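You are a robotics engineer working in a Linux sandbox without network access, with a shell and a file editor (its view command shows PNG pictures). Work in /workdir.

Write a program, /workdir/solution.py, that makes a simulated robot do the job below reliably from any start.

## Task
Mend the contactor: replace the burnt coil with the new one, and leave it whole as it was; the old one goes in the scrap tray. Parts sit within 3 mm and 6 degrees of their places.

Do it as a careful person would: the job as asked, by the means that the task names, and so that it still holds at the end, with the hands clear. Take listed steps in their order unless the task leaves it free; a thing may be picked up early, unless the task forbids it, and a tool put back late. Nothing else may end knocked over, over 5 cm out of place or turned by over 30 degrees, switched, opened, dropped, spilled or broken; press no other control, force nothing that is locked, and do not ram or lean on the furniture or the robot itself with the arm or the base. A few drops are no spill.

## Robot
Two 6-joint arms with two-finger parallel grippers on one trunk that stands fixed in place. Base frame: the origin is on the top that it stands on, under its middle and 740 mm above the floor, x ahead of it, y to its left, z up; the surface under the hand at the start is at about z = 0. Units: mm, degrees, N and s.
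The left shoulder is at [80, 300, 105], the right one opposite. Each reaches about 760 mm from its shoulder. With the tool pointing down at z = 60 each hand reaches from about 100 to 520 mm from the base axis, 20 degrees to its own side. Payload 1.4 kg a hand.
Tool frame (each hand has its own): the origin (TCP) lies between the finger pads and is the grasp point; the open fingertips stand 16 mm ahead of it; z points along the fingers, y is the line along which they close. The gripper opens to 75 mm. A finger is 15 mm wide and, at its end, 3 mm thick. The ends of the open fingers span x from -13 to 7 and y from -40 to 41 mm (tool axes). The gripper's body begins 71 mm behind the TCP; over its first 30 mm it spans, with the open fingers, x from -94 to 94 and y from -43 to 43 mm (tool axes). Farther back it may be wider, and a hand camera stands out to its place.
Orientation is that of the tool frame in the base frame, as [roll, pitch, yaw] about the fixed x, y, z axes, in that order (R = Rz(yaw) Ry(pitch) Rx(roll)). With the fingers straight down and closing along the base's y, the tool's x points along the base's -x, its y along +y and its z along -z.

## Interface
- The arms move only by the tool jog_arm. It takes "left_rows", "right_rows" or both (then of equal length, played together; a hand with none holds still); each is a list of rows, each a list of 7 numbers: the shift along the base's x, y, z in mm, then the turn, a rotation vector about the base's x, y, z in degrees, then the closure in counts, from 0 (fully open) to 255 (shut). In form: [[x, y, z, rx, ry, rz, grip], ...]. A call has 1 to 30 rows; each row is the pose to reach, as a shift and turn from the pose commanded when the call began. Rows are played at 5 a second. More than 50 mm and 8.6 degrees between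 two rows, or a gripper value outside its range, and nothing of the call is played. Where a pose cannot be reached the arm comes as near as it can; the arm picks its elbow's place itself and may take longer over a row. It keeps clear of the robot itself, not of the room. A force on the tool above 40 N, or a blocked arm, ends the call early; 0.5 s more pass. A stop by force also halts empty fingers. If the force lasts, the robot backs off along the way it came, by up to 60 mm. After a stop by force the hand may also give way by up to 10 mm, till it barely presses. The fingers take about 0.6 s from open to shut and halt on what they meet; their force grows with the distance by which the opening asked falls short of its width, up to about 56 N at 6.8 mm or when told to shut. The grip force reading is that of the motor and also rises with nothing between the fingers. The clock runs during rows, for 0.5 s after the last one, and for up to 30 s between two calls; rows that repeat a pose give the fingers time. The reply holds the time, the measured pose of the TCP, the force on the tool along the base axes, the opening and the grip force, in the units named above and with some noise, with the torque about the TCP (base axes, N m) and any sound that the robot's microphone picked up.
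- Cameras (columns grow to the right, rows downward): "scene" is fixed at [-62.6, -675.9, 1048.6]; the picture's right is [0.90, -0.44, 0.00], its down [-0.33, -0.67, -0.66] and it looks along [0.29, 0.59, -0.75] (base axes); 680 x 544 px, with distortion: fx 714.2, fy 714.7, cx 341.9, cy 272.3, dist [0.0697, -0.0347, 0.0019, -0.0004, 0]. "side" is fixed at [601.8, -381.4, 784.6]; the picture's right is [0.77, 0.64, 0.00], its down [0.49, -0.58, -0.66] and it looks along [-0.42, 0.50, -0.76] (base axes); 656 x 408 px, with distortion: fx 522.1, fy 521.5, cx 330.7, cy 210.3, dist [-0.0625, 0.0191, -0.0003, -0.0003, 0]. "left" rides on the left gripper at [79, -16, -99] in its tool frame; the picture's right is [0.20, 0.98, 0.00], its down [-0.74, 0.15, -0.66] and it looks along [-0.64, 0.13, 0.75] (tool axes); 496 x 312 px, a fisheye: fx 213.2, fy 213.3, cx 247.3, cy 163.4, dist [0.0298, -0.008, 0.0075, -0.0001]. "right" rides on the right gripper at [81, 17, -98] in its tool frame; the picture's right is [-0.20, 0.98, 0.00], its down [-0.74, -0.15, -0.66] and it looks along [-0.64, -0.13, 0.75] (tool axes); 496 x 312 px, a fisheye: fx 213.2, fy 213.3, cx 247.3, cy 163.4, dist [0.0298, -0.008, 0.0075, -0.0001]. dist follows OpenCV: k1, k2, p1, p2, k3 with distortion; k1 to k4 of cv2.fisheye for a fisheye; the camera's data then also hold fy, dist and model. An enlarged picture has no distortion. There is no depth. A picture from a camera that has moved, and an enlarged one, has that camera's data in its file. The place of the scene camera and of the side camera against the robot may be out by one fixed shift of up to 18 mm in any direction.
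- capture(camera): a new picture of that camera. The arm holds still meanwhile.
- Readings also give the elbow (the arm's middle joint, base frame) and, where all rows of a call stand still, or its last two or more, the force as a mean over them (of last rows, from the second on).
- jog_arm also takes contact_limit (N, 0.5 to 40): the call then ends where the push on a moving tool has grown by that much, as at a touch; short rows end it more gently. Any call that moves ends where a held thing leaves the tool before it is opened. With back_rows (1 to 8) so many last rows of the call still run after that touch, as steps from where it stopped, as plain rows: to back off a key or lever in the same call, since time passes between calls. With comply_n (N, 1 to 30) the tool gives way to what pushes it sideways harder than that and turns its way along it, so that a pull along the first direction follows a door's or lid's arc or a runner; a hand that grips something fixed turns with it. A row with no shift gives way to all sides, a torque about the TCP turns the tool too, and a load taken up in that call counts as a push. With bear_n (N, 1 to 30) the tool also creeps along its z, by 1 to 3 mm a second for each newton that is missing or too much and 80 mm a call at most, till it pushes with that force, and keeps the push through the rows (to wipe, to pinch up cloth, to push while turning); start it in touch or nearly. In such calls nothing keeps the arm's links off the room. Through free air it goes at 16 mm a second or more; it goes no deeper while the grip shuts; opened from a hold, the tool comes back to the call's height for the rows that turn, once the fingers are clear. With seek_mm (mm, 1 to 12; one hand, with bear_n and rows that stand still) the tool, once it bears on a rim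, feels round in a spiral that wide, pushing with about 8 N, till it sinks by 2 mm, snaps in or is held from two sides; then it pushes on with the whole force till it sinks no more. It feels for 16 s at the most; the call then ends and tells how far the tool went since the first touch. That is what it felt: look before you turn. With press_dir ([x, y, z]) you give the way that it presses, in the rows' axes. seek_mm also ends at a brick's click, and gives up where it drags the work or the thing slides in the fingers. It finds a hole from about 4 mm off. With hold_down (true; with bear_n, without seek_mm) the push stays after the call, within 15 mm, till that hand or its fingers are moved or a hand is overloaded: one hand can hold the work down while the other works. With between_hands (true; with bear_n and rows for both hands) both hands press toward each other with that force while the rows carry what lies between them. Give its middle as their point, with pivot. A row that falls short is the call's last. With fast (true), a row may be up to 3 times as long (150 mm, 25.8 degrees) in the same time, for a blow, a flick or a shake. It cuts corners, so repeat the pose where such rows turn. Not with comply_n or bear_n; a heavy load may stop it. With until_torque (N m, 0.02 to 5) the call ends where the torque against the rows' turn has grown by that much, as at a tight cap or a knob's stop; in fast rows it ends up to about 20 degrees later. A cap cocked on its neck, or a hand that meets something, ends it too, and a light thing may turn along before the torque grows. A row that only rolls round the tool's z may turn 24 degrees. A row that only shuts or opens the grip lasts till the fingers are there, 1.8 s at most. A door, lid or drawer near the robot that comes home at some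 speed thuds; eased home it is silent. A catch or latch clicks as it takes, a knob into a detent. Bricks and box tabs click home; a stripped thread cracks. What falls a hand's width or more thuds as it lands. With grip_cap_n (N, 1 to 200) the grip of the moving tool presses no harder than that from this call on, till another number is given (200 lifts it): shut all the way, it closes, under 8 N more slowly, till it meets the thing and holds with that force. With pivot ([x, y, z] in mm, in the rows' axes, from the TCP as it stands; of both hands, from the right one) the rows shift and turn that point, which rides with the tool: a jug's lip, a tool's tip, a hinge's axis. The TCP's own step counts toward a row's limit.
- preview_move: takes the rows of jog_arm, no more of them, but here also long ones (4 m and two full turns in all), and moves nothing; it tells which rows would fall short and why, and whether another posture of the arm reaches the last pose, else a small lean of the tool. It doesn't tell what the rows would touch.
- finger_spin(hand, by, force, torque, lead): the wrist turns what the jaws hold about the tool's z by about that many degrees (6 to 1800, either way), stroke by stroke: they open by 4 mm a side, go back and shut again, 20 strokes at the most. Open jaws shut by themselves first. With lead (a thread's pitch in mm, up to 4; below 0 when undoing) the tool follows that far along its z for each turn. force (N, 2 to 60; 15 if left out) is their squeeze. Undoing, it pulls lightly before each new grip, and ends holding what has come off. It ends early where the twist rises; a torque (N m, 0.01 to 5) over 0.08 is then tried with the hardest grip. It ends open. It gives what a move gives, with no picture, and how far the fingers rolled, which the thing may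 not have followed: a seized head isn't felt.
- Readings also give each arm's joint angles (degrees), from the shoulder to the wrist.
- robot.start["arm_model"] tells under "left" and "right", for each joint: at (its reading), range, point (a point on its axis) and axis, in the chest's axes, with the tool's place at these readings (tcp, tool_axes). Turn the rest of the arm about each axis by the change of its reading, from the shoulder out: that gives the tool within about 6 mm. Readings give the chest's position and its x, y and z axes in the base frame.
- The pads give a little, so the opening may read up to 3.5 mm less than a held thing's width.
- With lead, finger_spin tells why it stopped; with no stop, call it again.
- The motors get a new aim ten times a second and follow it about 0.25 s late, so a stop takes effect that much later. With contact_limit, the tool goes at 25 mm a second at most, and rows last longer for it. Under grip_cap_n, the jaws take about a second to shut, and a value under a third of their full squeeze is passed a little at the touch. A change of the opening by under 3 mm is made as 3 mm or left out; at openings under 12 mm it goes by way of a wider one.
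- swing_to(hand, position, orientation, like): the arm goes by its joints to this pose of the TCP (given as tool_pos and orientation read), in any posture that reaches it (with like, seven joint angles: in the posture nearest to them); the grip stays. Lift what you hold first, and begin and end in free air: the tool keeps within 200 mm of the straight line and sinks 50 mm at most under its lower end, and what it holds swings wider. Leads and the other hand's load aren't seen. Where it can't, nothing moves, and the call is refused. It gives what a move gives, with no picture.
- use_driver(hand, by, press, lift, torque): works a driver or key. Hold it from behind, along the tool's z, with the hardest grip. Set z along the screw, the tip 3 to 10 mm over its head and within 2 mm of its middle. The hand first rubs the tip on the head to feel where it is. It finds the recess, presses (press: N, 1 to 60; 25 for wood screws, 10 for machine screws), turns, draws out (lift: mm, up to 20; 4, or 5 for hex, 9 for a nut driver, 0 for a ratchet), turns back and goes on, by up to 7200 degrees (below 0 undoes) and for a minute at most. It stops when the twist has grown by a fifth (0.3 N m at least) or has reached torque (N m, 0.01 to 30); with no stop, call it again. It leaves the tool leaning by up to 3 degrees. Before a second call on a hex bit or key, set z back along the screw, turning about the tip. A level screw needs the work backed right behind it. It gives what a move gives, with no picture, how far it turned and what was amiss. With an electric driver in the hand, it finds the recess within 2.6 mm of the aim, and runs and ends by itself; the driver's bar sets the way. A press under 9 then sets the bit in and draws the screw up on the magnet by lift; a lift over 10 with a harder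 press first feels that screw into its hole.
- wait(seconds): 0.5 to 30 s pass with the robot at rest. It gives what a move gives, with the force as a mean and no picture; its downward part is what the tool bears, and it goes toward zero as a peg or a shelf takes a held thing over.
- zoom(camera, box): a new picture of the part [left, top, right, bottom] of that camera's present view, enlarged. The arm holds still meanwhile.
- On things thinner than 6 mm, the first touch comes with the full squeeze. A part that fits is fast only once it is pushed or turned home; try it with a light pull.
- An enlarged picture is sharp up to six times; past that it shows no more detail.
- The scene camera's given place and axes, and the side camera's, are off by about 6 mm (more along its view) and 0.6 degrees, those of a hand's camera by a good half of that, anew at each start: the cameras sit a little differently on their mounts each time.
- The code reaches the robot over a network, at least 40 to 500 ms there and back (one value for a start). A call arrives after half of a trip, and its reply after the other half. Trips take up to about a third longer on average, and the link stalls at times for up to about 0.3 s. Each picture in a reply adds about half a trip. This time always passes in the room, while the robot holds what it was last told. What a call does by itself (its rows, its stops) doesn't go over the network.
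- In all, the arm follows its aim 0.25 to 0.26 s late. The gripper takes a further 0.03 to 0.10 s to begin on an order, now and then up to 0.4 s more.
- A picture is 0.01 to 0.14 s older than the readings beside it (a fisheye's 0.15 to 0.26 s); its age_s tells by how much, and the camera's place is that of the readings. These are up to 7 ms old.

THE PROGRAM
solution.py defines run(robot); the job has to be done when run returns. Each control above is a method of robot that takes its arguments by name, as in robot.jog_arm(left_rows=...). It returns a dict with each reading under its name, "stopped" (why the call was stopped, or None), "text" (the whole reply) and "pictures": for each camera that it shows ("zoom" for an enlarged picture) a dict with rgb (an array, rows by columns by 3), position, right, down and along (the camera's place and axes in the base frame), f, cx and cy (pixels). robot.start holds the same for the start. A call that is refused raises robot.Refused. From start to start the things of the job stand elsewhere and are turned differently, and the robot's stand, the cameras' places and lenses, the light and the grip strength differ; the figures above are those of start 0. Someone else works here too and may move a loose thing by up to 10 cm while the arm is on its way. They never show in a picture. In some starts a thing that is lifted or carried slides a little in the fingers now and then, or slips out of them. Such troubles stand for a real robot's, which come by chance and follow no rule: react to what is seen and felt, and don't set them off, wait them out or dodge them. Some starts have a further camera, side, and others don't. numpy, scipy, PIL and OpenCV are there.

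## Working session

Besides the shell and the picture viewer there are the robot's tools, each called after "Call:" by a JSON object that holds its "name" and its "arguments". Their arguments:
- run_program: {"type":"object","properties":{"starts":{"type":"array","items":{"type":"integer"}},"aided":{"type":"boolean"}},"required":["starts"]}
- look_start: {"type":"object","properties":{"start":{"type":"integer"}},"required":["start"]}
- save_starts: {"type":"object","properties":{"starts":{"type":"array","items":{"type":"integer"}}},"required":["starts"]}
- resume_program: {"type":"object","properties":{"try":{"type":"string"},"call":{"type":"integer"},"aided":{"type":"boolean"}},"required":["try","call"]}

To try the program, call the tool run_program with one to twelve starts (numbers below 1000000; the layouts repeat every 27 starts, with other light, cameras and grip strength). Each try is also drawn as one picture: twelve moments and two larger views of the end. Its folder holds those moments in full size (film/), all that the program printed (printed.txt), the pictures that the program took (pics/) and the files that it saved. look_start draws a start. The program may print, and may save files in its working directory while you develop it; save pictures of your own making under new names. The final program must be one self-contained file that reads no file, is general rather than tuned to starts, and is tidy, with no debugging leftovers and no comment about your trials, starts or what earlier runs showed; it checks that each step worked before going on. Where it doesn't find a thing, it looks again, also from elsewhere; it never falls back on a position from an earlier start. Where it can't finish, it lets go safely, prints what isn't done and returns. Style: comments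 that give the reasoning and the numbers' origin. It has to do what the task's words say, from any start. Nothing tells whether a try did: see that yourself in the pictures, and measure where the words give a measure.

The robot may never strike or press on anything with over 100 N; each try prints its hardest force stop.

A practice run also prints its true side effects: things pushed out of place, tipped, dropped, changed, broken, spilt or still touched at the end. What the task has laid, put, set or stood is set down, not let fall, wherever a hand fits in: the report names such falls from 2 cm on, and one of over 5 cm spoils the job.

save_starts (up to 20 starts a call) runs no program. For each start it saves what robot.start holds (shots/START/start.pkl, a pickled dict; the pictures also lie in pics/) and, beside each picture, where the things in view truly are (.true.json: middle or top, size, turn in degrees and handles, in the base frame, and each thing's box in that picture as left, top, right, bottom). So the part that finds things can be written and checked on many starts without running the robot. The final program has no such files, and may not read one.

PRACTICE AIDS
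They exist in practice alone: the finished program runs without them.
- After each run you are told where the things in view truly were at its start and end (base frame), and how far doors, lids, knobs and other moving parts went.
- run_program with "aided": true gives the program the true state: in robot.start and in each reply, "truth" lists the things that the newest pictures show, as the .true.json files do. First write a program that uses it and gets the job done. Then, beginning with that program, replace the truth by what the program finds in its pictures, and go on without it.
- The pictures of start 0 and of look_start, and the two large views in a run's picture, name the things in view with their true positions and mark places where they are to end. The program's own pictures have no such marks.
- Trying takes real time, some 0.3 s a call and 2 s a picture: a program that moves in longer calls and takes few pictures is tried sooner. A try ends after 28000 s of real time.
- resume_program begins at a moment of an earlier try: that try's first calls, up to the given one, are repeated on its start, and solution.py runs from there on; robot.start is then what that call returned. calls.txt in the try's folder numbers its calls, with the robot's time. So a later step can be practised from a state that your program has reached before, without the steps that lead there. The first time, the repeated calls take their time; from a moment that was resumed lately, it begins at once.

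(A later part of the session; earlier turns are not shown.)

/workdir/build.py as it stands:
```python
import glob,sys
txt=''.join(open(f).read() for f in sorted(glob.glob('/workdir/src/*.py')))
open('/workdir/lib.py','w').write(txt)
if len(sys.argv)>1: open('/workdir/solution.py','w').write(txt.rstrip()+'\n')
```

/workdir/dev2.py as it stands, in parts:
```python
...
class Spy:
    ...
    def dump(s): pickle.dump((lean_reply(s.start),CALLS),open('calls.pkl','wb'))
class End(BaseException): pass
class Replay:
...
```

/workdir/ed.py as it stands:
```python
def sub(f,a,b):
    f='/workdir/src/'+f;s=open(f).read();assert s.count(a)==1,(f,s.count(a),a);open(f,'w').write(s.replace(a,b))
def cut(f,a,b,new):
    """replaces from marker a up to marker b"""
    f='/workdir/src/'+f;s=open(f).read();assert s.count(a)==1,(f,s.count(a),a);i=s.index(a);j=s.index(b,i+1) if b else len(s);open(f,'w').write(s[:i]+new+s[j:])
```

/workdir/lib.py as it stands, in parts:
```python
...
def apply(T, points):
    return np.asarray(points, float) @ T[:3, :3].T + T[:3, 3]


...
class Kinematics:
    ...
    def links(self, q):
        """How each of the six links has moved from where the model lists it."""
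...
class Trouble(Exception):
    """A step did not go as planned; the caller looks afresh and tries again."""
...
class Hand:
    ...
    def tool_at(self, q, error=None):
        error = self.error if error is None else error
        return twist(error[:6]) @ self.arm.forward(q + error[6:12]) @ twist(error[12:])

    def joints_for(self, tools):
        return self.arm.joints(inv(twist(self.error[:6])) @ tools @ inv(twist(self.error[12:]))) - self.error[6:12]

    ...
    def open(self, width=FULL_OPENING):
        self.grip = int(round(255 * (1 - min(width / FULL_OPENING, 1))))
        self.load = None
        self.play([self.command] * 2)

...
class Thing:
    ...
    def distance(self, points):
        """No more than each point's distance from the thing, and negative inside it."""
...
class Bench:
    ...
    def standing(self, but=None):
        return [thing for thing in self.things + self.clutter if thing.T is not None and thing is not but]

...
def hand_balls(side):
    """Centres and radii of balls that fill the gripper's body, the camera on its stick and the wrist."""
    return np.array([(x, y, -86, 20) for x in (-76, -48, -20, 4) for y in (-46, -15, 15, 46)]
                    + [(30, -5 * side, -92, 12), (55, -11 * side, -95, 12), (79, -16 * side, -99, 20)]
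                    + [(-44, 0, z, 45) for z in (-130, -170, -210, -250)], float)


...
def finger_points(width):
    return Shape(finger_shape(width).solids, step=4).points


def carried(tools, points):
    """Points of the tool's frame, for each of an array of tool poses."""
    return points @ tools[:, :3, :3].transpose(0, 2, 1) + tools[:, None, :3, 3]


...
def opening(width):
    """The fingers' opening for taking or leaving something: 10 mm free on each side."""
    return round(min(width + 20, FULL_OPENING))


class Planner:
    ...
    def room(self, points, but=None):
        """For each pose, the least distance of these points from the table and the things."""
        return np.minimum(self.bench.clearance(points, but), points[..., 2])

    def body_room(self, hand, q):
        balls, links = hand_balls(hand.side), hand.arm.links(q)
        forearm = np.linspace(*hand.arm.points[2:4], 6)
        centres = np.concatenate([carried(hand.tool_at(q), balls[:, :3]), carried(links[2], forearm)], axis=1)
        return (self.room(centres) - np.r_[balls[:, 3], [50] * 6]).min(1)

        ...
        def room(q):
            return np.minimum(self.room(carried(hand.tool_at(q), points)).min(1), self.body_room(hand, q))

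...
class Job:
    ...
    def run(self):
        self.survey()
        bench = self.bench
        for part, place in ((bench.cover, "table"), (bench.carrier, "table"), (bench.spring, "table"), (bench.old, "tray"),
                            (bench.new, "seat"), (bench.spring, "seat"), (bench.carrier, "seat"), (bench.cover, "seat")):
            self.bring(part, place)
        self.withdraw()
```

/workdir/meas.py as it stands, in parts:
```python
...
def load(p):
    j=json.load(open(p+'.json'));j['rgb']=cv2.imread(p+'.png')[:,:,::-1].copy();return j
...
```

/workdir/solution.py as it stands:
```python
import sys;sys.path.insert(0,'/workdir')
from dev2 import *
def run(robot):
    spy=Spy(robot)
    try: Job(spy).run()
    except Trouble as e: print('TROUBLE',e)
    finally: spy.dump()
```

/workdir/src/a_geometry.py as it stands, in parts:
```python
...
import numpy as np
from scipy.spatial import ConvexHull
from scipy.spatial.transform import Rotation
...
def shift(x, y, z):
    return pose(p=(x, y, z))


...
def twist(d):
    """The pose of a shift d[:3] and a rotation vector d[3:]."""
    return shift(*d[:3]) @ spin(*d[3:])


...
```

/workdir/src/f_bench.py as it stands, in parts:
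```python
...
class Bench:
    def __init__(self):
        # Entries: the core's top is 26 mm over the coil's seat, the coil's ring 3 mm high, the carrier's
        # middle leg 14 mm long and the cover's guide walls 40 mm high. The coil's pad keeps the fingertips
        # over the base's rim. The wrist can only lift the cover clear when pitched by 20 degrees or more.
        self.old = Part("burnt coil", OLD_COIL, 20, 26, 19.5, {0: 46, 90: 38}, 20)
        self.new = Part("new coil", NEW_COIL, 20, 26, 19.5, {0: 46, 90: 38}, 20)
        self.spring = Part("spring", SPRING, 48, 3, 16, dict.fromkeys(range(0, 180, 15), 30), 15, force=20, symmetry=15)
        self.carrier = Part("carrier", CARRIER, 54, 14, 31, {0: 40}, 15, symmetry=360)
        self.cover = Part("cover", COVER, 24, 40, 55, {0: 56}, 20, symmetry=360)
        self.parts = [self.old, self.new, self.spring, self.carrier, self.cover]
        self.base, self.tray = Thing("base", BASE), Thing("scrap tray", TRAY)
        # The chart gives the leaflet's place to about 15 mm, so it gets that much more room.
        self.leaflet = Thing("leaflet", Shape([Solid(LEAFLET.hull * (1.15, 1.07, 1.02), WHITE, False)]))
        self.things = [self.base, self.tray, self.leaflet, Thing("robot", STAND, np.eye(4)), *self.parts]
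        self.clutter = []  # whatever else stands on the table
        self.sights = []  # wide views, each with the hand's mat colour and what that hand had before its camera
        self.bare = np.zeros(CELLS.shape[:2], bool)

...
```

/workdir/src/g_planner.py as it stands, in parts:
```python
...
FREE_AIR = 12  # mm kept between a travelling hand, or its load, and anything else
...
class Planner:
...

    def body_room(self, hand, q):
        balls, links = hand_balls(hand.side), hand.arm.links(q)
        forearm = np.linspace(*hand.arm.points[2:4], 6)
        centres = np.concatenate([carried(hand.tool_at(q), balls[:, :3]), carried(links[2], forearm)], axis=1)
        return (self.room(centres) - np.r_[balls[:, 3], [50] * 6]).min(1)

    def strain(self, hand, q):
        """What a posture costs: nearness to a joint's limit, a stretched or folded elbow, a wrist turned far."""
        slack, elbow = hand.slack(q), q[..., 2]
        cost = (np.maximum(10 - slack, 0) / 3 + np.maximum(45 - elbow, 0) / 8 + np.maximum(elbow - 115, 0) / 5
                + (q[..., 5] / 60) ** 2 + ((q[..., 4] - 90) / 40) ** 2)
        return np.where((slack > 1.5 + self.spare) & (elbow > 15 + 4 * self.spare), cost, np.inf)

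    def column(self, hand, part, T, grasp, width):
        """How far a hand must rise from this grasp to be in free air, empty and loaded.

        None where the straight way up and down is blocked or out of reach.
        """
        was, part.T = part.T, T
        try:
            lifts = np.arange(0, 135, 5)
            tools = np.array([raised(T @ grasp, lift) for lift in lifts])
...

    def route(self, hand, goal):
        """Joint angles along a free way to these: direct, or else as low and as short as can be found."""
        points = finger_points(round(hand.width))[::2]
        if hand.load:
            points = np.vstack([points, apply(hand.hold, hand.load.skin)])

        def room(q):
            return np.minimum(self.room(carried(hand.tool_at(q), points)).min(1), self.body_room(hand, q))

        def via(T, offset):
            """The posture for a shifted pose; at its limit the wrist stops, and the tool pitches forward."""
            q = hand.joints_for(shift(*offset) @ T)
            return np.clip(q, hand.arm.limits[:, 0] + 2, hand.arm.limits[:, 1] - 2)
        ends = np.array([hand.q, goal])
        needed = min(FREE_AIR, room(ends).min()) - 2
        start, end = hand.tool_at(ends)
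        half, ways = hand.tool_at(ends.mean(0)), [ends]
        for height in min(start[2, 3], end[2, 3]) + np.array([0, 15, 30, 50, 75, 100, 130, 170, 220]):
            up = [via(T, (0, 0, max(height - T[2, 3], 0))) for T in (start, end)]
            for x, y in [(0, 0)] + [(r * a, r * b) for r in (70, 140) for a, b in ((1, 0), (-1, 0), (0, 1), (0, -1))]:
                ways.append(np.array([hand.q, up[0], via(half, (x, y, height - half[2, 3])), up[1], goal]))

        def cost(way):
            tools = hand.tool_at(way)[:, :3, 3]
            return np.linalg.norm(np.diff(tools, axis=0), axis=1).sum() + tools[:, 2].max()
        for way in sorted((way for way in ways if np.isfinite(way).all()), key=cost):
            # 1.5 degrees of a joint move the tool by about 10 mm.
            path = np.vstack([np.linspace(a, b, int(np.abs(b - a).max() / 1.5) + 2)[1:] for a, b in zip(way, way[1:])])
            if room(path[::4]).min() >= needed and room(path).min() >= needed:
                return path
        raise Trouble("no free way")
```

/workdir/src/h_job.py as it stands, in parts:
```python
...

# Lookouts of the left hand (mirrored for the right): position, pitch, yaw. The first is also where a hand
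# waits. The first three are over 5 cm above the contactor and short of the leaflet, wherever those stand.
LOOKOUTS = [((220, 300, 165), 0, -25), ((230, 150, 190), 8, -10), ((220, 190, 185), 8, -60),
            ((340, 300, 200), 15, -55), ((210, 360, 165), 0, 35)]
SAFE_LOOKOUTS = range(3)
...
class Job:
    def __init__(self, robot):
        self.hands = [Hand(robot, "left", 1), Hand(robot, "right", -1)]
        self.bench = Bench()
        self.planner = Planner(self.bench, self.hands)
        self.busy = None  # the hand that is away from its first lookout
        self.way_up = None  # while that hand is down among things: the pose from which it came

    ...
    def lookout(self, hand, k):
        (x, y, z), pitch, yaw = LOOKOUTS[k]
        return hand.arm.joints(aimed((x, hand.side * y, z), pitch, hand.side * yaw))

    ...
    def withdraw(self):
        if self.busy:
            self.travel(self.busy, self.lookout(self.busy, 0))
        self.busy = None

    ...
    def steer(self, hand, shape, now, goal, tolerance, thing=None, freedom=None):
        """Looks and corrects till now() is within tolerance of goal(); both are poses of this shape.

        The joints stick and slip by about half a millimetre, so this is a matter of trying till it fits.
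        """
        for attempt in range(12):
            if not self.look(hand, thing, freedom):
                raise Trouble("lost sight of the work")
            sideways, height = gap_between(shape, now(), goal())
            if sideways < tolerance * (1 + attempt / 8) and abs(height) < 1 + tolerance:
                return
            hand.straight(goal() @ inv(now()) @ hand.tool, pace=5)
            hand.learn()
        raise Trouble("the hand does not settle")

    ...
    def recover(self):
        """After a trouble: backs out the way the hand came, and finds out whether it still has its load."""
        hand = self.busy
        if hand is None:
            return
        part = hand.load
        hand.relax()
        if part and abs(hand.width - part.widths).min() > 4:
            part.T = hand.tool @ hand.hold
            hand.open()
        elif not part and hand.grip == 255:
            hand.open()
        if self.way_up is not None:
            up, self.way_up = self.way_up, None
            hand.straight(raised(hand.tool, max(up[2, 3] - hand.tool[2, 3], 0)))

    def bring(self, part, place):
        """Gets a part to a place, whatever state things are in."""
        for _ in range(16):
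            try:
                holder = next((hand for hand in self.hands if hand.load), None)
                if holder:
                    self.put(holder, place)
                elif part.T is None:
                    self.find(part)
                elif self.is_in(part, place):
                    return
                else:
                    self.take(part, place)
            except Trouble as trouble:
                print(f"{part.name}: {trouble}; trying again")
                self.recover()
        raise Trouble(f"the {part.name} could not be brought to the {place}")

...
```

Call:
{"name": "run_program", "arguments": {"starts": [1,2,3,4,5,6]}}

```text
start 1: the program ran to its end; ended at 98 s after 70 calls; force stops 0; side effects: repair cover is still touched; picture: runs/020_start1/film.png
truly, at the start (base frame, mm): new coil middle [133.0, -31.0, 16.0], turned 52.0 degrees; contactor cover middle [250.0, -20.0, 69.0], turned -90.0 degrees; scrap tray top [269.0, -176.0, 3.0], turned -88.0 degrees; scrap tray middle [269.0, -176.0, 18.0], turned -88.0 degrees; leaflet middle [485.0, -103.0, 133.0], turned -88.0 degrees; green coil middle [100.0, -480.0, 25.0], turned 9.0 degrees
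truly, at the end (base frame, mm): new coil middle [133.0, -31.0, 16.0], turned 52.0 degrees; return spring middle [250.0, -20.0, 58.0], turned -90.0 degrees; contact carrier middle [250.0, -20.0, 79.0], turned -90.0 degrees; contactor cover middle [232.0, 177.0, 62.0], turned -29.0 degrees; burnt coil middle [250.0, -20.0, 36.0], turned -90.0 degrees; scrap tray top [269.0, -176.0, 3.0], turned -88.0 degrees; scrap tray middle [269.0, -176.0, 18.0], turned -88.0 degrees; leaflet middle [485.0, -103.0, 133.0], turned -88.0 degrees
cover: out of reach; trying again
cover: out of reach; trying again
TROUBLE out of reach

start 2: the program ran to its end; ended at 274 s after 181 calls; force stops 0; side effects: repair burnt is still touched; picture: runs/020_start2/film.png
truly, at the start (base frame, mm): new coil middle [449.0, 88.0, 16.0], turned 144.0 degrees; contactor cover middle [350.0, 80.0, 69.0], turned -90.0 degrees; scrap tray top [263.0, -184.0, 3.0], turned -90.0 degrees; scrap tray middle [263.0, -184.0, 18.0], turned -90.0 degrees; green coil middle [200.0, -380.0, 25.0], turned 9.0 degrees; leaflet middle [603.0, 7.0, 133.0], turned -90.0 degrees
truly, at the end (base frame, mm): new coil middle [449.0, 88.0, 16.0], turned 144.0 degrees; return spring middle [127.0, 63.0, 10.0], turned -57.0 degrees; contact carrier middle [366.0, 444.0, 25.0], turned -61.0 degrees; contactor cover middle [341.0, 281.0, 45.0], turned -121.0 degrees; burnt coil middle [291.0, -169.0, 63.0], turned -140.0 degrees; scrap tray top [263.0, -184.0, 3.0], turned -90.0 degrees; scrap tray middle [263.0, -184.0, 18.0], turned -90.0 degrees; green coil middle [200.0, -380.0, 25.0], turned 9.0 degrees; leaflet middle [603.0, 7.0, 133.0], turned -90.0 degrees
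spring: the fingers did not close on the spring; trying again
burnt coil: out of reach; trying again
burnt coil: out of reach; trying again
burnt coil: out of reach; trying again
burnt coil: out of reach; trying again
burnt coil: out of reach; trying again
burnt coil: out of reach; trying again
burnt coil: out of reach; trying again
burnt coil: out of reach; trying again
burnt coil: out of reach; trying again
burnt coil: out of reach; trying again
burnt coil: out of reach; trying again
burnt coil: out of reach; trying again
burnt coil: out of reach; trying again
burnt coil: out of reach; trying again
burnt coil: out of reach; trying again
TROUBLE the burnt coil could not be brought to the tray

start 3: the program ran to its end; ended at 92 s after 70 calls; force stops 0; side effects: repair cover is still touched; picture: runs/020_start3/film.png
truly, at the start (base frame, mm): new coil middle [272.0, 251.0, 16.0], turned 92.0 degrees; contactor cover middle [300.0, -20.0, 69.0], turned -90.0 degrees; scrap tray top [250.0, -314.0, 3.0], turned -107.0 degrees; scrap tray middle [250.0, -314.0, 18.0], turned -107.0 degrees; leaflet middle [551.0, 82.0, 133.0], turned -88.0 degrees; green coil middle [150.0, -480.0, 25.0], turned 9.0 degrees
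truly, at the end (base frame, mm): new coil middle [272.0, 251.0, 16.0], turned 92.0 degrees; return spring middle [300.0, -20.0, 58.0], turned -90.0 degrees; contact carrier middle [300.0, -20.0, 79.0], turned -90.0 degrees; contactor cover middle [295.0, -28.0, 148.0], turned -90.0 degrees; burnt coil middle [300.0, -20.0, 36.0], turned -90.0 degrees; scrap tray top [250.0, -314.0, 3.0], turned -107.0 degrees; leaflet middle [551.0, 82.0, 133.0], turned -88.0 degrees; scrap tray middle [250.0, -314.0, 18.0], turned -107.0 degrees
cover: no free way; trying again
cover: no free way; trying again
cover: no free way; trying again
cover: no free way; trying again
cover: no free way; trying again
cover: no free way; trying again
cover: no free way; trying again
cover: no free way; trying again
cover: no free way; trying again
cover: no free way; trying again
cover: no free way; trying again
cover: no free way; trying again
cover: no free way; trying again
cover: no free way; trying again
cover: no free way; trying again
TROUBLE the cover could not be brought to the table

start 4: the program ran to its end; ended at 198 s after 135 calls; force stops 0; side effects: repair spring is still touched; picture: runs/020_start4/film.png
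truly, at the start (base frame, mm): new coil middle [250.0, 79.0, 16.0], turned -160.0 degrees; contactor cover middle [300.0, -70.0, 69.0], turned -90.0 degrees; scrap tray top [468.0, -320.0, 3.0], turned -100.0 degrees; scrap tray middle [468.0, -320.0, 18.0], turned -100.0 degrees; leaflet middle [504.0, 12.0, 133.0], turned -99.0 degrees; green coil middle [150.0, -530.0, 25.0], turned 9.0 degrees
truly, at the end (base frame, mm): new coil middle [250.0, 79.0, 16.0], turned -160.0 degrees; return spring middle [254.0, 164.0, 75.0], turned -64.0 degrees; contact carrier middle [141.0, 19.0, 25.0], turned -32.0 degrees; contactor cover middle [342.0, -503.0, 45.0], turned -122.0 degrees; burnt coil middle [300.0, -71.0, 36.0], turned -90.0 degrees; scrap tray top [468.0, -320.0, 3.0], turned -100.0 degrees; leaflet middle [504.0, 12.0, 133.0], turned -99.0 degrees
spring: out of reach; trying again
spring: out of reach; trying again
spring: out of reach; trying again
spring: out of reach; trying again
spring: out of reach; trying again
spring: out of reach; trying again
spring: out of reach; trying again
spring: out of reach; trying again
spring: out of reach; trying again
spring: out of reach; trying again
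spring: out of reach; trying again
spring: out of reach; trying again
spring: out of reach; trying again
spring: out of reach; trying again
spring: out of reach; trying again
TROUBLE the spring could not be brought to the table

start 5: the program ran to its end; ended at 173 s after 121 calls; force stops 0; side effects: repair spring is still touched; picture: runs/020_start5/film.png
truly, at the start (base frame, mm): new coil middle [454.0, -113.0, 16.0], turned 166.0 degrees; contactor cover middle [350.0, 30.0, 69.0], turned -90.0 degrees; scrap tray top [273.0, -230.0, 3.0], turned -124.0 degrees; scrap tray middle [273.0, -230.0, 18.0], turned -124.0 degrees; green coil middle [200.0, -430.0, 25.0], turned 9.0 degrees; leaflet middle [620.0, 111.0, 133.0], turned -92.0 degrees
truly, at the end (base frame, mm): new coil middle [454.0, -113.0, 16.0], turned 166.0 degrees; return spring middle [349.0, 31.0, 85.0], turned -91.0 degrees; contact carrier middle [173.0, -64.0, 25.0], turned -151.0 degrees; contactor cover middle [369.0, 234.0, 45.0], turned -92.0 degrees; burnt coil middle [350.0, 30.0, 36.0], turned -90.0 degrees; scrap tray top [273.0, -230.0, 3.0], turned -124.0 degrees; leaflet middle [620.0, 111.0, 133.0], turned -92.0 degrees; scrap tray middle [273.0, -230.0, 18.0], turned -124.0 degrees
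spring: no free way; trying again
spring: no free way; trying again
spring: no free way; trying again
spring: no free way; trying again
spring: no free way; trying again
spring: no free way; trying again
spring: no free way; trying again
spring: no free way; trying again
spring: no free way; trying again
spring: no free way; trying again
spring: no free way; trying again
spring: no free way; trying again
spring: no free way; trying again
spring: no free way; trying again
spring: no free way; trying again
TROUBLE the spring could not be brought to the table

start 6: the program ran to its end; ended at 96 s after 64 calls; force stops 0; side effects: repair cover is still touched; picture: runs/020_start6/film.png
truly, at the start (base frame, mm): new coil middle [397.0, 81.0, 16.0], turned 137.0 degrees; contactor cover middle [350.0, -20.0, 69.0], turned -90.0 degrees; scrap tray top [464.0, -309.0, 3.0], turned -48.0 degrees; scrap tray middle [464.0, -309.0, 18.0], turned -48.0 degrees; green coil middle [200.0, -480.0, 25.0], turned 9.0 degrees; leaflet middle [622.0, 51.0, 133.0], turned -89.0 degrees
truly, at the end (base frame, mm): new coil middle [397.0, 81.0, 16.0], turned 137.0 degrees; return spring middle [350.0, -20.0, 58.0], turned -90.0 degrees; contact carrier middle [350.0, -20.0, 79.0], turned -90.0 degrees; contactor cover middle [347.0, -26.0, 154.0], turned -90.0 degrees; burnt coil middle [350.0, -20.0, 36.0], turned -90.0 degrees; scrap tray top [464.0, -309.0, 3.0], turned -48.0 degrees; leaflet middle [622.0, 51.0, 133.0], turned -89.0 degrees; scrap tray middle [464.0, -309.0, 18.0], turned -48.0 degrees
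cover: no free way; trying again
cover: no free way; trying again
cover: no free way; trying again
cover: no free way; trying again
cover: no free way; trying again
cover: no free way; trying again
cover: no free way; trying again
cover: no free way; trying again
cover: no free way; trying again
cover: no free way; trying again
cover: no free way; trying again
cover: no free way; trying again
cover: no free way; trying again
cover: no free way; trying again
cover: no free way; trying again
TROUBLE the cover could not be brought to the table
```

```bash
cd /workdir && for s in 1 2 3 4 5 6; do echo "== $s"; grep -v "fit \|gap" runs/020_start$s/log.txt | awk '/TROUBLE.*(reach|free way)/{print p3; print p2; print p1; print; exit} {p3=p2;p2=p1;p1=$0}' | cut -c1-170; done; python3 - <<'E'
import pickle
for s in (1,2,4):
    _,c=pickle.load(open(f'/workdir/runs/020_start{s}/calls.pkl','rb'))
    for i,(n,k,r) in enumerate(c):
        l=[x for x in r['text'].split('\n') if 'out of reach' in x]
        if l: print(s,i+1,l[0][:200],r['left_joint angles'],r['right_joint angles']);break
E
```

```text
== 1
[63] > put right table t=87.4
[63]   leaving table [238. 172.   0.   0.   0.  60.] q=[69. 47. 54. 61. 93.  8.] hold=[ -6.6   0.8  59.6   0.2 -19.9   0.3]
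[63]   route right n=76 top=178
[64] !! TROUBLE in put: out of reach
== 2
[151] > put left tray t=242.1
[151]   leaving tray [ 285. -176.    3.   -1.   -0.  -59.] q=[67. 52. 50. 58. 91.  8.] hold=[ -6.7  -0.2  25.4  -0.4 -19.7  -0.1]
[151]   route left n=59 top=98
[152] !! TROUBLE in put: out of reach
== 3
[54]   straight r to [308.1 -13.7 177.9] short [ 0.2  1.8  3.2  0.7 -0.3 -0. ] F [ 0.4 -0.2 -1.9] w 55.8
[55] > put right table t=71.9
[55]   leaving table [310. 148.   0.   0.   0.  60.] q=[63. 43. 58. 54. 91.  2.] hold=[ -6.    0.2  58.1  -0.2 -19.7   0.3]
[55] !! TROUBLE in route: no free way
== 4
[105] > put right table t=165.2
[105]   leaving table [214. 196.   0.   0.   0.  30.] q=[70. 57. 41. 68. 89.  7.] hold=[ -6.1  -3.7  24.3   4.8 -14.   31. ]
[105]   route right n=45 top=97
[106] !! TROUBLE in put: out of reach
== 5
[105]   straight r to [337.4  34.2  95.1] short [-0.3  0.3 -2.6  0.1 -0.  -0.1] F [1.7 2.1 2.3] w 28.9
[106] > put right table t=156.9
[106]   leaving table [214. 196.   0.   0.   0.  30.] q=[72. 58. 40. 65. 93.  6.] hold=[ -5.9  -3.   22.7   4.1 -14.3  32.4]
[106] !! TROUBLE in route: no free way
== 6
[48]   straight r to [341.2 -16.8 180.4] short [ 1.1  2.4  4.6  0.8 -0.9 -0.2] F [-1.6 -1.4 -2.9] w 55.5
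[49] > put right table t=75.7
[49]   leaving table [262. 196.   0.   0.   0.  60.] q=[68. 47. 52. 56. 92.  6.] hold=[ -6.5   0.2  60.8  -0.6 -23.8   0.4]
[49] !! TROUBLE in route: no free way
1 64 right hand out of reach, approached as far as the arm can: row 19 (row 19: the arm would meet the other arm; short by 9.0 mm and 1.0 degrees) [5.0, -14.8, 0.0, 108.4, 87.1, 90.5, -19.8] [68.9, 54.5, 0.0, 27.4, 81.2, 93.0, 8.2]
2 152 left hand out of reach, approached as far as the arm can: row 17 (row 17: the arm would meet the other arm; short by 5.0 mm and 2.0 degrees) [63.6, 53.4, 0.0, 37.8, 69.9, 93.5, 14.3] [5.3, -14.6, 0.0, 108.1, 86.8, 90.3, -19.9]
4 106 right hand out of reach, approached as far as the arm can: row 13 (row 13: the arm would meet the other arm; short by 9.0 mm and 1.0 degrees) [5.2, -14.8, 0.0, 108.0, 86.7, 90.3, -19.5] [63.7, 45.7, 0.0, 52.5, 68.4, 89.8, 7.2]
```

```bash
cd /workdir && cat > t21.py <<'E'
from dev2 import *
import sys
def rt(self,hand,goal):
    try: return _r(self,hand,goal)
    except Trouble:
        q=np.linspace(hand.q,goal,9);T=hand.tool_at(q);pts=np.vstack([finger_points(round(hand.width)),apply(hand.hold,hand.load.skin)])
        print(q[[0,-1]].round(),T[[0,-1],:3,3].round(),'load',self.room(carried(T,pts)).min(1).round(),'body',self.body_room(hand,q).round())
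        for t in self.bench.standing(): print('  ',t.name,t.distance(carried(T,pts)).min().round(),(t.distance(carried(T,hand_balls(hand.side)[:,:3]))-hand_balls(1)[:,3]).min().round(),end=';')
        print();raise End()
_r=Planner.route;Planner.route=rt
for s in (3,5,6):
    j=Job(Replay(f'runs/020_start{s}'))
    try: j.run()
    except End: pass
E
python3 t21.py
```

```text
[[ 54.  15.  75.  74. 106.  51.]
 [ 63.  43.  54.  58.  91.   2.]] [[307. -17. 174.]
 [307. 143.  73.]] load [12.  2. -7. -0. 15. 28. 38. 30. 15.] body [38. 44. 21. 26. 30. 33. 35. 36. 37.]
   base 17.0 56.0;   scrap tray 174.0 187.0;   leaflet 84.0 56.0;   robot 138.0 70.0;   burnt coil 28.0 69.0;   new coil 40.0 100.0;   spring 17.0 52.0;   carrier -7.0 50.0;   something 383.0 370.0;
[[50. 33. 68. 63. 96. 14.]
 [72. 59. 34. 70. 93.  6.]] [[338.  35.  98.]
 [210. 190.  38.]] load [16.  7.  7. 26. 42. 42. 34. 25. 15.] body [36. 36. 34. 30. 25. 41. 31. 37. 21.]
   base 7.0 52.0;   scrap tray 147.0 109.0;   leaflet 113.0 78.0;   robot 62.0 46.0;   burnt coil 19.0 58.0;   new coil 94.0 117.0;   carrier 135.0 69.0;   cover 40.0 50.0;   something 394.0 366.0;   something 598.0 570.0;   something 594.0 566.0;   something 590.0 562.0;
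[[ 47.  20.  69.  73. 107.  46.]
 [ 68.  47.  48.  60.  92.   6.]] [[341. -20. 176.]
 [259. 190.  76.]] load [11.  1.  3. 25. 37. 40. 43. 29. 15.] body [40. 43. 44. 43. 41. 37. 32. 25. 35.]
   base 25.0 64.0;   scrap tray 169.0 201.0;   leaflet 120.0 112.0;   robot 87.0 58.0;   burnt coil 42.0 98.0;   new coil 39.0 102.0;   spring 26.0 89.0;   carrier 1.0 59.0;   something 378.0 363.0;
```

```bash
cd /workdir && cat > e1.py <<'E'
from ed import *
sub('a_geometry.py','from scipy.spatial import ConvexHull','from scipy.sparse.csgraph import dijkstra\nfrom scipy.spatial import ConvexHull')
cut('g_planner.py','''    def route(self, hand, goal):''',None,'''    def route(self, hand, goal):
        """Joint angles along a free way to these, as short and as low as can be found.

        Postures above and beside the direct way are the nodes of a graph. Its shortest path is checked,
        and blocked legs are struck out till one is free.
        """
        points = finger_points(round(hand.width))[::2]
        if hand.load:
            points = np.vstack([points, apply(hand.hold, hand.load.skin)])

        def room(q):
            return np.minimum(self.room(carried(hand.tool_at(q), points)).min(1), self.body_room(hand, q))

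        def leg(a, b):
            """1.5 degrees of a joint move the tool by about 10 mm."""
            return np.linspace(a, b, int(np.abs(b - a).max() / 1.5) + 2)[1:]
        ends = np.array([hand.q, goal])
        needed = min(FREE_AIR, room(ends).min()) - 2
        if room(leg(*ends)).min() >= needed:
            return leg(*ends)
        direct = hand.tool_at(np.linspace(*ends, 7))
        heights = np.r_[direct[:, 2, 3].min() + np.array([0, 15, 30, 50, 75, 100, 130, 170, 220]), direct[[0, -1], 2, 3] + 3]
        offsets = [(0, 0), (60, 0), (-60, 0), (0, 60), (0, -60), (-60, 100 * hand.side)]
        q = hand.joints_for(np.array([shift(x, y, z - T[2, 3]) @ T for T in direct for z in heights for x, y in offsets]))
        # At its limit the wrist stops, and the tool pitches forward instead.
        q = np.clip(q[np.isfinite(q).all(1)], hand.arm.limits[:, 0] + 2, hand.arm.limits[:, 1] - 2)
        nodes = np.vstack([ends, q[room(q) >= needed + 2]])
        at = hand.tool_at(nodes)[:, :3, 3]
        length = np.linalg.norm(at[:, None] - at, axis=2) + np.linalg.norm(nodes[:, None] - nodes, axis=2)
        # Long legs are the likeliest to be blocked, and what is carried high falls far if it slips.
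        cost = 10 + length * (1 + length / 1000 + (at[:, None, 2] + at[:, 2]) / 300)
        free = set()
        for _ in range(300):
            before, way = dijkstra(cost, indices=1, return_predecessors=True)[1], [0]
            while way[-1] > 1 or way[-1] == 0:
                way.append(before[way[-1]])
            if way[-1] < 0:
                break
            for a, b in set(zip(way, way[1:])) - free:
                if room(leg(nodes[a], nodes[b])).min() >= needed:
                    free.add((a, b))
                else:
                    cost[a, b] = cost[b, a] = np.inf
            if free.issuperset(zip(way, way[1:])):
                return np.vstack([leg(nodes[a], nodes[b]) for a, b in zip(way, way[1:])])
        raise Trouble("no free way")


''')
cut('g_planner.py','''    def body_room(self, hand, q):''','''    def column(''','''    def body_room(self, hand, q):
        """For each posture, the least distance of hand and forearm from the things and the waiting arm."""
        balls = hand_balls(hand.side)
        forearm = carried(twist(hand.error[:6]) @ hand.arm.links(q)[2], np.linspace(*hand.arm.points[2:4], 6))
        centres = np.concatenate([carried(hand.tool_at(q), balls[:, :3]), forearm], axis=1)
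        waiting = np.maximum(centres[..., 0] - 170, 220 + hand.side * centres[..., 1])
        return (np.minimum(self.room(centres), waiting) - np.r_[balls[:, 3], [50] * 6]).min(1)

    def strain(self, hand, q):
        """What a posture costs: nearness to a joint's limit, a stretched or folded elbow, a wrist turned far."""
        slack, elbow = hand.slack(q), q[..., 2]
        cost = (np.maximum(10 - slack, 0) / 3 + np.maximum(60 - elbow, 0) / 8 + np.maximum(elbow - 115, 0) / 5
                + np.maximum(q[..., 0] - 55, 0) / 8 + (q[..., 5] / 60) ** 2 + ((q[..., 4] - 90) / 40) ** 2)
        return np.where((slack > 1.5 + self.spare) & (elbow > 15 + 4 * self.spare), cost, np.inf)

''')
sub('h_job.py','''# Lookouts of the left hand (mirrored for the right): position, pitch, yaw. The first is also where a hand
# waits. The first three are over 5 cm above the contactor and short of the leaflet, wherever those stand.
''','''# Lookouts of the left hand (mirrored for the right): position, pitch, yaw. The first three are over 5 cm
# above the contactor and short of the leaflet, wherever those stand. At the last a hand waits, swung aside.
''')
sub('h_job.py','((210, 360, 165), 0, 35)]','((210, 360, 165), 0, 35), ((120, 440, 165), 0, 70)]')
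sub('h_job.py','self.lookout(self.busy, 0))','self.lookout(self.busy, -1))')
sub('h_job.py','away from its first lookout','away from where it waits')
sub('h_job.py','''        for _ in range(16):
            try:''','''        last = None
        for _ in range(16):
            try:''')
sub('h_job.py','''                print(f"{part.name}: {trouble}; trying again")
''','''                if last != str(trouble):
                    print(f"{part.name}: {str(trouble)[:60]}")
                last = str(trouble)
''')
E
python3 e1.py && python3 build.py && cat > t21.py <<'E'
from dev2 import *
import dev2
def rt(self,hand,goal):
    t=time.time();r=_r(self,hand,goal);T=hand.tool_at(r)[:,:3,3]
    if hand.load: print(hand.load.name,round(time.time()-t,2),len(r),T[np.linspace(0,len(T)-1,7).astype(int)].round().tolist())
    return r
_r=Planner.route;Planner.route=rt
Hand.follow_=Hand.follow
j=Job(Replay('runs/020_start3'))
# planner only: same state as after the lift
try: j.run()
except (End,Trouble) as e: print(N[0],repr(e))
E
python3 t21.py; grep -B12 -A8 "did not close" runs/020_start2/log.txt | cut -c1-150
```

```text
38 End()
[98]     fit BASE q=0.91 n=1222 f=416 d=[-0.2 -0.3 -0.2 -0.   0.1 -0.1]
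[98]     fit SPRING q=0.74 n=575 f=416 d=[-0.2 -0.1  0.1 -0.3 -0.1  0. ]
[98]     gap 0.82 -2.39
[99]   straight r to [363.6  87.   68.9] short [ 0.5  1.   1.8  0.3 -0.1 -0.1] F [0.2 0.9 1.5] w 50.5
[100]     fit BASE q=0.90 n=1236 f=419 d=[ 0.8 -0.7  0.1  0.   0.  -0.1]
[100]     fit SPRING q=0.74 n=575 f=419 d=[ 0.   0.1 -0.1  0.3  0.1 -0. ]
[100]     gap 1.81 -2.11
[101]   straight r to [363.6  87.1  68.8] short [ 0.1 -0.7  1.7  0.2  0.1 -0.1] F [-1.1 -0.5 -1.2] w 50.5
[102]     fit BASE q=0.90 n=1222 f=414 d=[ 0.6 -0.1 -0.1  0.  -0.  -0.1]
[102]     fit SPRING q=0.75 n=573 f=414 d=[ 0.1 -0.  -0.1  0.1  0.1 -0.2]
[102]     gap 0.85 -1.69
[103]   shut w 35.2
[103] !! TROUBLE in take: the fingers did not close on the spring
[103] > recover  t=162.6
[106]   straight r to [362.4  87.3  99.2] short [-0.2 -0.9 -5.3 -0.5  0.4  0. ] F [3.3 3.5 1.6] w 75.0
[106] > take spring table t=167.4
[106]   taking right q=[51. 43. 58. 64. 90. 10.] grasp=[ -4.  -4.  21.   6. -14.  45.] w=30
[106]   in seat spring True [ 0.2  0.6  0.   0.5 -0.7  0. ]
[106]   route right n=9 top=104
[109]     fit BASE q=0.97 n=1285 f=472 d=[-1.9  1.2 -0.  -0.1 -0.1  0.1]
[109]     fit SPRING q=0.64 n=526 f=472 d=[-0.   0.4 -0.1 -0.4 -0.  -0.3]
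```

```bash
cd /workdir && cat > e1.py <<'E'
from ed import *
sub('f_bench.py','SPRING, 48, 3, 16,','SPRING, 48, 3, 17,')
sub('h_job.py','''            if sideways < tolerance * (1 + attempt / 8) and abs(height) < 1 + tolerance:
''','''            if sideways < tolerance * (1 + attempt / 8) and -1 - attempt / 8 < height < 1 + tolerance:
''')
sub('h_job.py','''        elif not part and hand.grip == 255:
            hand.open()
''','''        elif not part and hand.grip == 255:
            hand.open(opening(max(hand.width, 30)))
''')
E
python3 e1.py && python3 build.py
```

```text
(no output)
```

Call:
{"name": "run_program", "arguments": {"starts": [1,2,3,4,5,6]}}

```text
start 1: the program ran to its end; ended at 148 s after 93 calls; force stops 0; side effects: none; picture: runs/021_start1/film.png
truly, at the start (base frame, mm): new coil middle [133.0, -31.0, 16.0], turned 52.0 degrees; contactor cover middle [250.0, -20.0, 69.0], turned -90.0 degrees; scrap tray top [269.0, -176.0, 3.0], turned -88.0 degrees; scrap tray middle [269.0, -176.0, 18.0], turned -88.0 degrees; leaflet middle [485.0, -103.0, 133.0], turned -88.0 degrees; green coil middle [100.0, -480.0, 25.0], turned 9.0 degrees
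truly, at the end (base frame, mm): new coil middle [133.0, -31.0, 16.0], turned 52.0 degrees; contactor cover middle [246.0, -20.0, 94.0], turned -90.0 degrees; burnt coil middle [250.0, -20.0, 36.0], turned -90.0 degrees; scrap tray top [269.0, -176.0, 3.0], turned -88.0 degrees; scrap tray middle [269.0, -176.0, 18.0], turned -88.0 degrees; leaflet middle [485.0, -103.0, 133.0], turned -88.0 degrees
cover: stopped in row 16 (right hand): the held thing left the tool
carrier: no hand can get at the carrier
TROUBLE the carrier could not be brought to the table

start 2: the program ran to its end; ended at 252 s after 103 calls; force stops 0; side effects: repair carrier is still touched; picture: runs/021_start2/film.png
truly, at the start (base frame, mm): new coil middle [449.0, 88.0, 16.0], turned 144.0 degrees; contactor cover middle [350.0, 80.0, 69.0], turned -90.0 degrees; scrap tray top [263.0, -184.0, 3.0], turned -90.0 degrees; scrap tray middle [263.0, -184.0, 18.0], turned -90.0 degrees; green coil middle [200.0, -380.0, 25.0], turned 9.0 degrees; leaflet middle [603.0, 7.0, 133.0], turned -90.0 degrees
truly, at the end (base frame, mm): new coil middle [449.0, 88.0, 16.0], turned 144.0 degrees; return spring middle [350.0, 81.0, 58.0], turned -91.0 degrees; contact carrier middle [341.0, 87.0, 96.0], turned -90.0 degrees; contactor cover middle [340.0, 299.0, 45.0], turned -91.0 degrees; burnt coil middle [350.0, 80.0, 36.0], turned -90.0 degrees; scrap tray top [263.0, -184.0, 3.0], turned -90.0 degrees; green coil middle [200.0, -380.0, 25.0], turned 9.0 degrees; leaflet middle [603.0, 7.0, 133.0], turned -90.0 degrees; scrap tray middle [263.0, -184.0, 18.0], turned -90.0 degrees
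carrier: no free way
TROUBLE the carrier could not be brought to the table

start 3: the program ran to its end; ended at 413 s after 205 calls; force stops 0; side effects: repair coil is still touched; picture: runs/021_start3/film.png
truly, at the start (base frame, mm): new coil middle [272.0, 251.0, 16.0], turned 92.0 degrees; contactor cover middle [300.0, -20.0, 69.0], turned -90.0 degrees; scrap tray top [250.0, -314.0, 3.0], turned -107.0 degrees; scrap tray middle [250.0, -314.0, 18.0], turned -107.0 degrees; leaflet middle [551.0, 82.0, 133.0], turned -88.0 degrees; green coil middle [150.0, -480.0, 25.0], turned 9.0 degrees
truly, at the end (base frame, mm): new coil middle [272.0, 252.0, 29.0], turned 92.0 degrees; return spring middle [139.0, 68.0, 10.0], turned -29.0 degrees; contact carrier middle [340.0, -172.0, 25.0], turned -61.0 degrees; contactor cover middle [330.0, 138.0, 45.0], turned -31.0 degrees; burnt coil middle [250.0, -316.0, 20.0], turned -3.0 degrees; scrap tray top [250.0, -314.0, 3.0], turned -108.0 degrees; green coil middle [150.0, -480.0, 25.0], turned 9.0 degrees; scrap tray middle [250.0, -314.0, 18.0], turned -108.0 degrees; leaflet middle [551.0, 82.0, 133.0], turned -88.0 degrees
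new coil: no free way
TROUBLE the new coil could not be brought to the seat

start 4: the program ran to its end; ended at 210 s after 112 calls; force stops 0; side effects: none; picture: runs/021_start4/film.png
truly, at the start (base frame, mm): new coil middle [250.0, 79.0, 16.0], turned -160.0 degrees; contactor cover middle [300.0, -70.0, 69.0], turned -90.0 degrees; scrap tray top [468.0, -320.0, 3.0], turned -100.0 degrees; scrap tray middle [468.0, -320.0, 18.0], turned -100.0 degrees; leaflet middle [504.0, 12.0, 133.0], turned -99.0 degrees; green coil middle [150.0, -530.0, 25.0], turned 9.0 degrees
truly, at the end (base frame, mm): new coil middle [250.0, 79.0, 16.0], turned -160.0 degrees; return spring middle [301.0, -70.0, 58.0], turned -89.0 degrees; contact carrier middle [300.0, -71.0, 79.0], turned -90.0 degrees; contactor cover middle [333.0, -507.0, 45.0], turned -122.0 degrees; burnt coil middle [300.0, -70.0, 36.0], turned -90.0 degrees; scrap tray top [468.0, -320.0, 3.0], turned -100.0 degrees; leaflet middle [504.0, 12.0, 133.0], turned -99.0 degrees; scrap tray middle [468.0, -320.0, 18.0], turned -100.0 degrees
carrier: stopped in row 8 (right hand): the held thing left the tool;
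spring: no hand can get at the spring
TROUBLE the spring could not be brought to the table

start 5: the program ran to its end; ended at 271 s after 123 calls; force stops 0; side effects: repair carrier is still touched; picture: runs/021_start5/film.png
truly, at the start (base frame, mm): new coil middle [454.0, -113.0, 16.0], turned 166.0 degrees; contactor cover middle [350.0, 30.0, 69.0], turned -90.0 degrees; scrap tray top [273.0, -230.0, 3.0], turned -124.0 degrees; scrap tray middle [273.0, -230.0, 18.0], turned -124.0 degrees; green coil middle [200.0, -430.0, 25.0], turned 9.0 degrees; leaflet middle [620.0, 111.0, 133.0], turned -92.0 degrees
truly, at the end (base frame, mm): new coil middle [454.0, -113.0, 16.0], turned 166.0 degrees; return spring middle [349.0, 31.0, 58.0], turned -91.0 degrees; contact carrier middle [344.0, 35.0, 98.0], turned -90.0 degrees; contactor cover middle [366.0, 235.0, 45.0], turned -92.0 degrees; burnt coil middle [350.0, 30.0, 36.0], turned -90.0 degrees; scrap tray top [273.0, -230.0, 3.0], turned -124.0 degrees; green coil middle [200.0, -430.0, 25.0], turned 9.0 degrees; leaflet middle [620.0, 111.0, 133.0], turned -92.0 degrees; scrap tray middle [273.0, -230.0, 18.0], turned -124.0 degrees
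carrier: no free way
TROUBLE the carrier could not be brought to the table

start 6: the program ran to its end; ended at 489 s after 274 calls; force stops 0; side effects: repair spring is still touched; picture: runs/021_start6/film.png
truly, at the start (base frame, mm): new coil middle [397.0, 81.0, 16.0], turned 137.0 degrees; contactor cover middle [350.0, -20.0, 69.0], turned -90.0 degrees; scrap tray top [464.0, -309.0, 3.0], turned -48.0 degrees; scrap tray middle [464.0, -309.0, 18.0], turned -48.0 degrees; green coil middle [200.0, -480.0, 25.0], turned 9.0 degrees; leaflet middle [622.0, 51.0, 133.0], turned -89.0 degrees
truly, at the end (base frame, mm): new coil middle [351.0, -20.0, 36.0], turned 90.0 degrees; return spring middle [309.0, -25.0, 138.0], turned 137.0 degrees; contact carrier middle [367.0, -189.0, 25.0], turned -57.0 degrees; contactor cover middle [259.0, 187.0, 45.0], turned -27.0 degrees; burnt coil middle [464.0, -310.0, 20.0], turned -93.0 degrees; scrap tray top [464.0, -309.0, 3.0], turned -48.0 degrees; green coil middle [200.0, -480.0, 25.0], turned 9.0 degrees; leaflet middle [622.0, 51.0, 133.0], turned -89.0 degrees; scrap tray middle [464.0, -309.0, 18.0], turned -48.0 degrees
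spring: the spring stops short of its seat
spring: out of reach
spring: there is no place for the spring
TROUBLE the spring could not be brought to the seat
```

```bash
cd /workdir && cat > t21.py <<'E'
from dev2 import *
import dev2
def rt(self,hand,goal):
    try: return _r(self,hand,goal)
    except Trouble:
        for t in self.bench.standing(): t.shape
        hand.robot=None
        for h in self.hands: h.robot=None
        pickle.dump((self,hand,goal),open(f'v/route{S}.pkl','wb'));raise End()
_r=Planner.route;Planner.route=rt
for S in (2,3,5):
    j=Job(Replay(f'runs/021_start{S}'))
    try: j.run()
    except End: print(S,N[0])
E
python3 t21.py; cat > e1.py <<'E'
from ed import *
sub('g_planner.py','''        # Long legs are the likeliest to be blocked, and what is carried high falls far if it slips.
        cost = 10 + length * (1 + length / 1000 + (at[:, None, 2] + at[:, 2]) / 300)
''','''        # What is carried high falls far if it slips. Legs join neighbours only, so that most of them are free.
        cost = 10 + length * (1 + (at[:, None, 2] + at[:, 2]) / 300)
        cost[length > 50 + length[0, 1] / 4] = np.inf
''')
E
python3 e1.py; python3 build.py; cat > t22.py <<'E'
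from dev2 import *
for S in (2,3,5):
    P,h,goal=pickle.load(open(f'v/route{S}.pkl','rb'))
    t=time.time()
    try:
        r=P.route(h,goal);T=h.tool_at(r)[:,:3,3];print(S,round(time.time()-t,2),len(r),T[np.linspace(0,len(T)-1,7).astype(int)].round().tolist())
    except Trouble:
        q=np.linspace(h.q,goal,9);T=h.tool_at(q);pts=np.vstack([finger_points(round(h.width)),apply(h.hold,h.load.skin)])
        print(S,q[[0,-1]].round(),T[[0,-1],:3,3].round(),'load',P.room(carried(T,pts)).min(1).round(),'body',P.body_room(h,q).round())
E
python3 t22.py
```

```text
2 88
3 190
5 108
2 0.78 51 [[365.0, 103.0, 118.0], [396.0, 166.0, 115.0], [419.0, 231.0, 80.0], [476.0, 303.0, 52.0], [457.0, 375.0, 53.0], [408.0, 421.0, 52.0], [354.0, 482.0, 52.0]]
3 0.68 48 [[278.0, 255.0, 44.0], [273.0, 212.0, 78.0], [265.0, 168.0, 114.0], [271.0, 130.0, 137.0], [298.0, 80.0, 120.0], [312.0, 30.0, 103.0], [310.0, -13.0, 100.0]]
5 0.62 48 [[344.0, 46.0, 119.0], [383.0, 104.0, 116.0], [454.0, 163.0, 67.0], [461.0, 251.0, 59.0], [439.0, 316.0, 55.0], [397.0, 354.0, 52.0], [353.0, 409.0, 52.0]]
```

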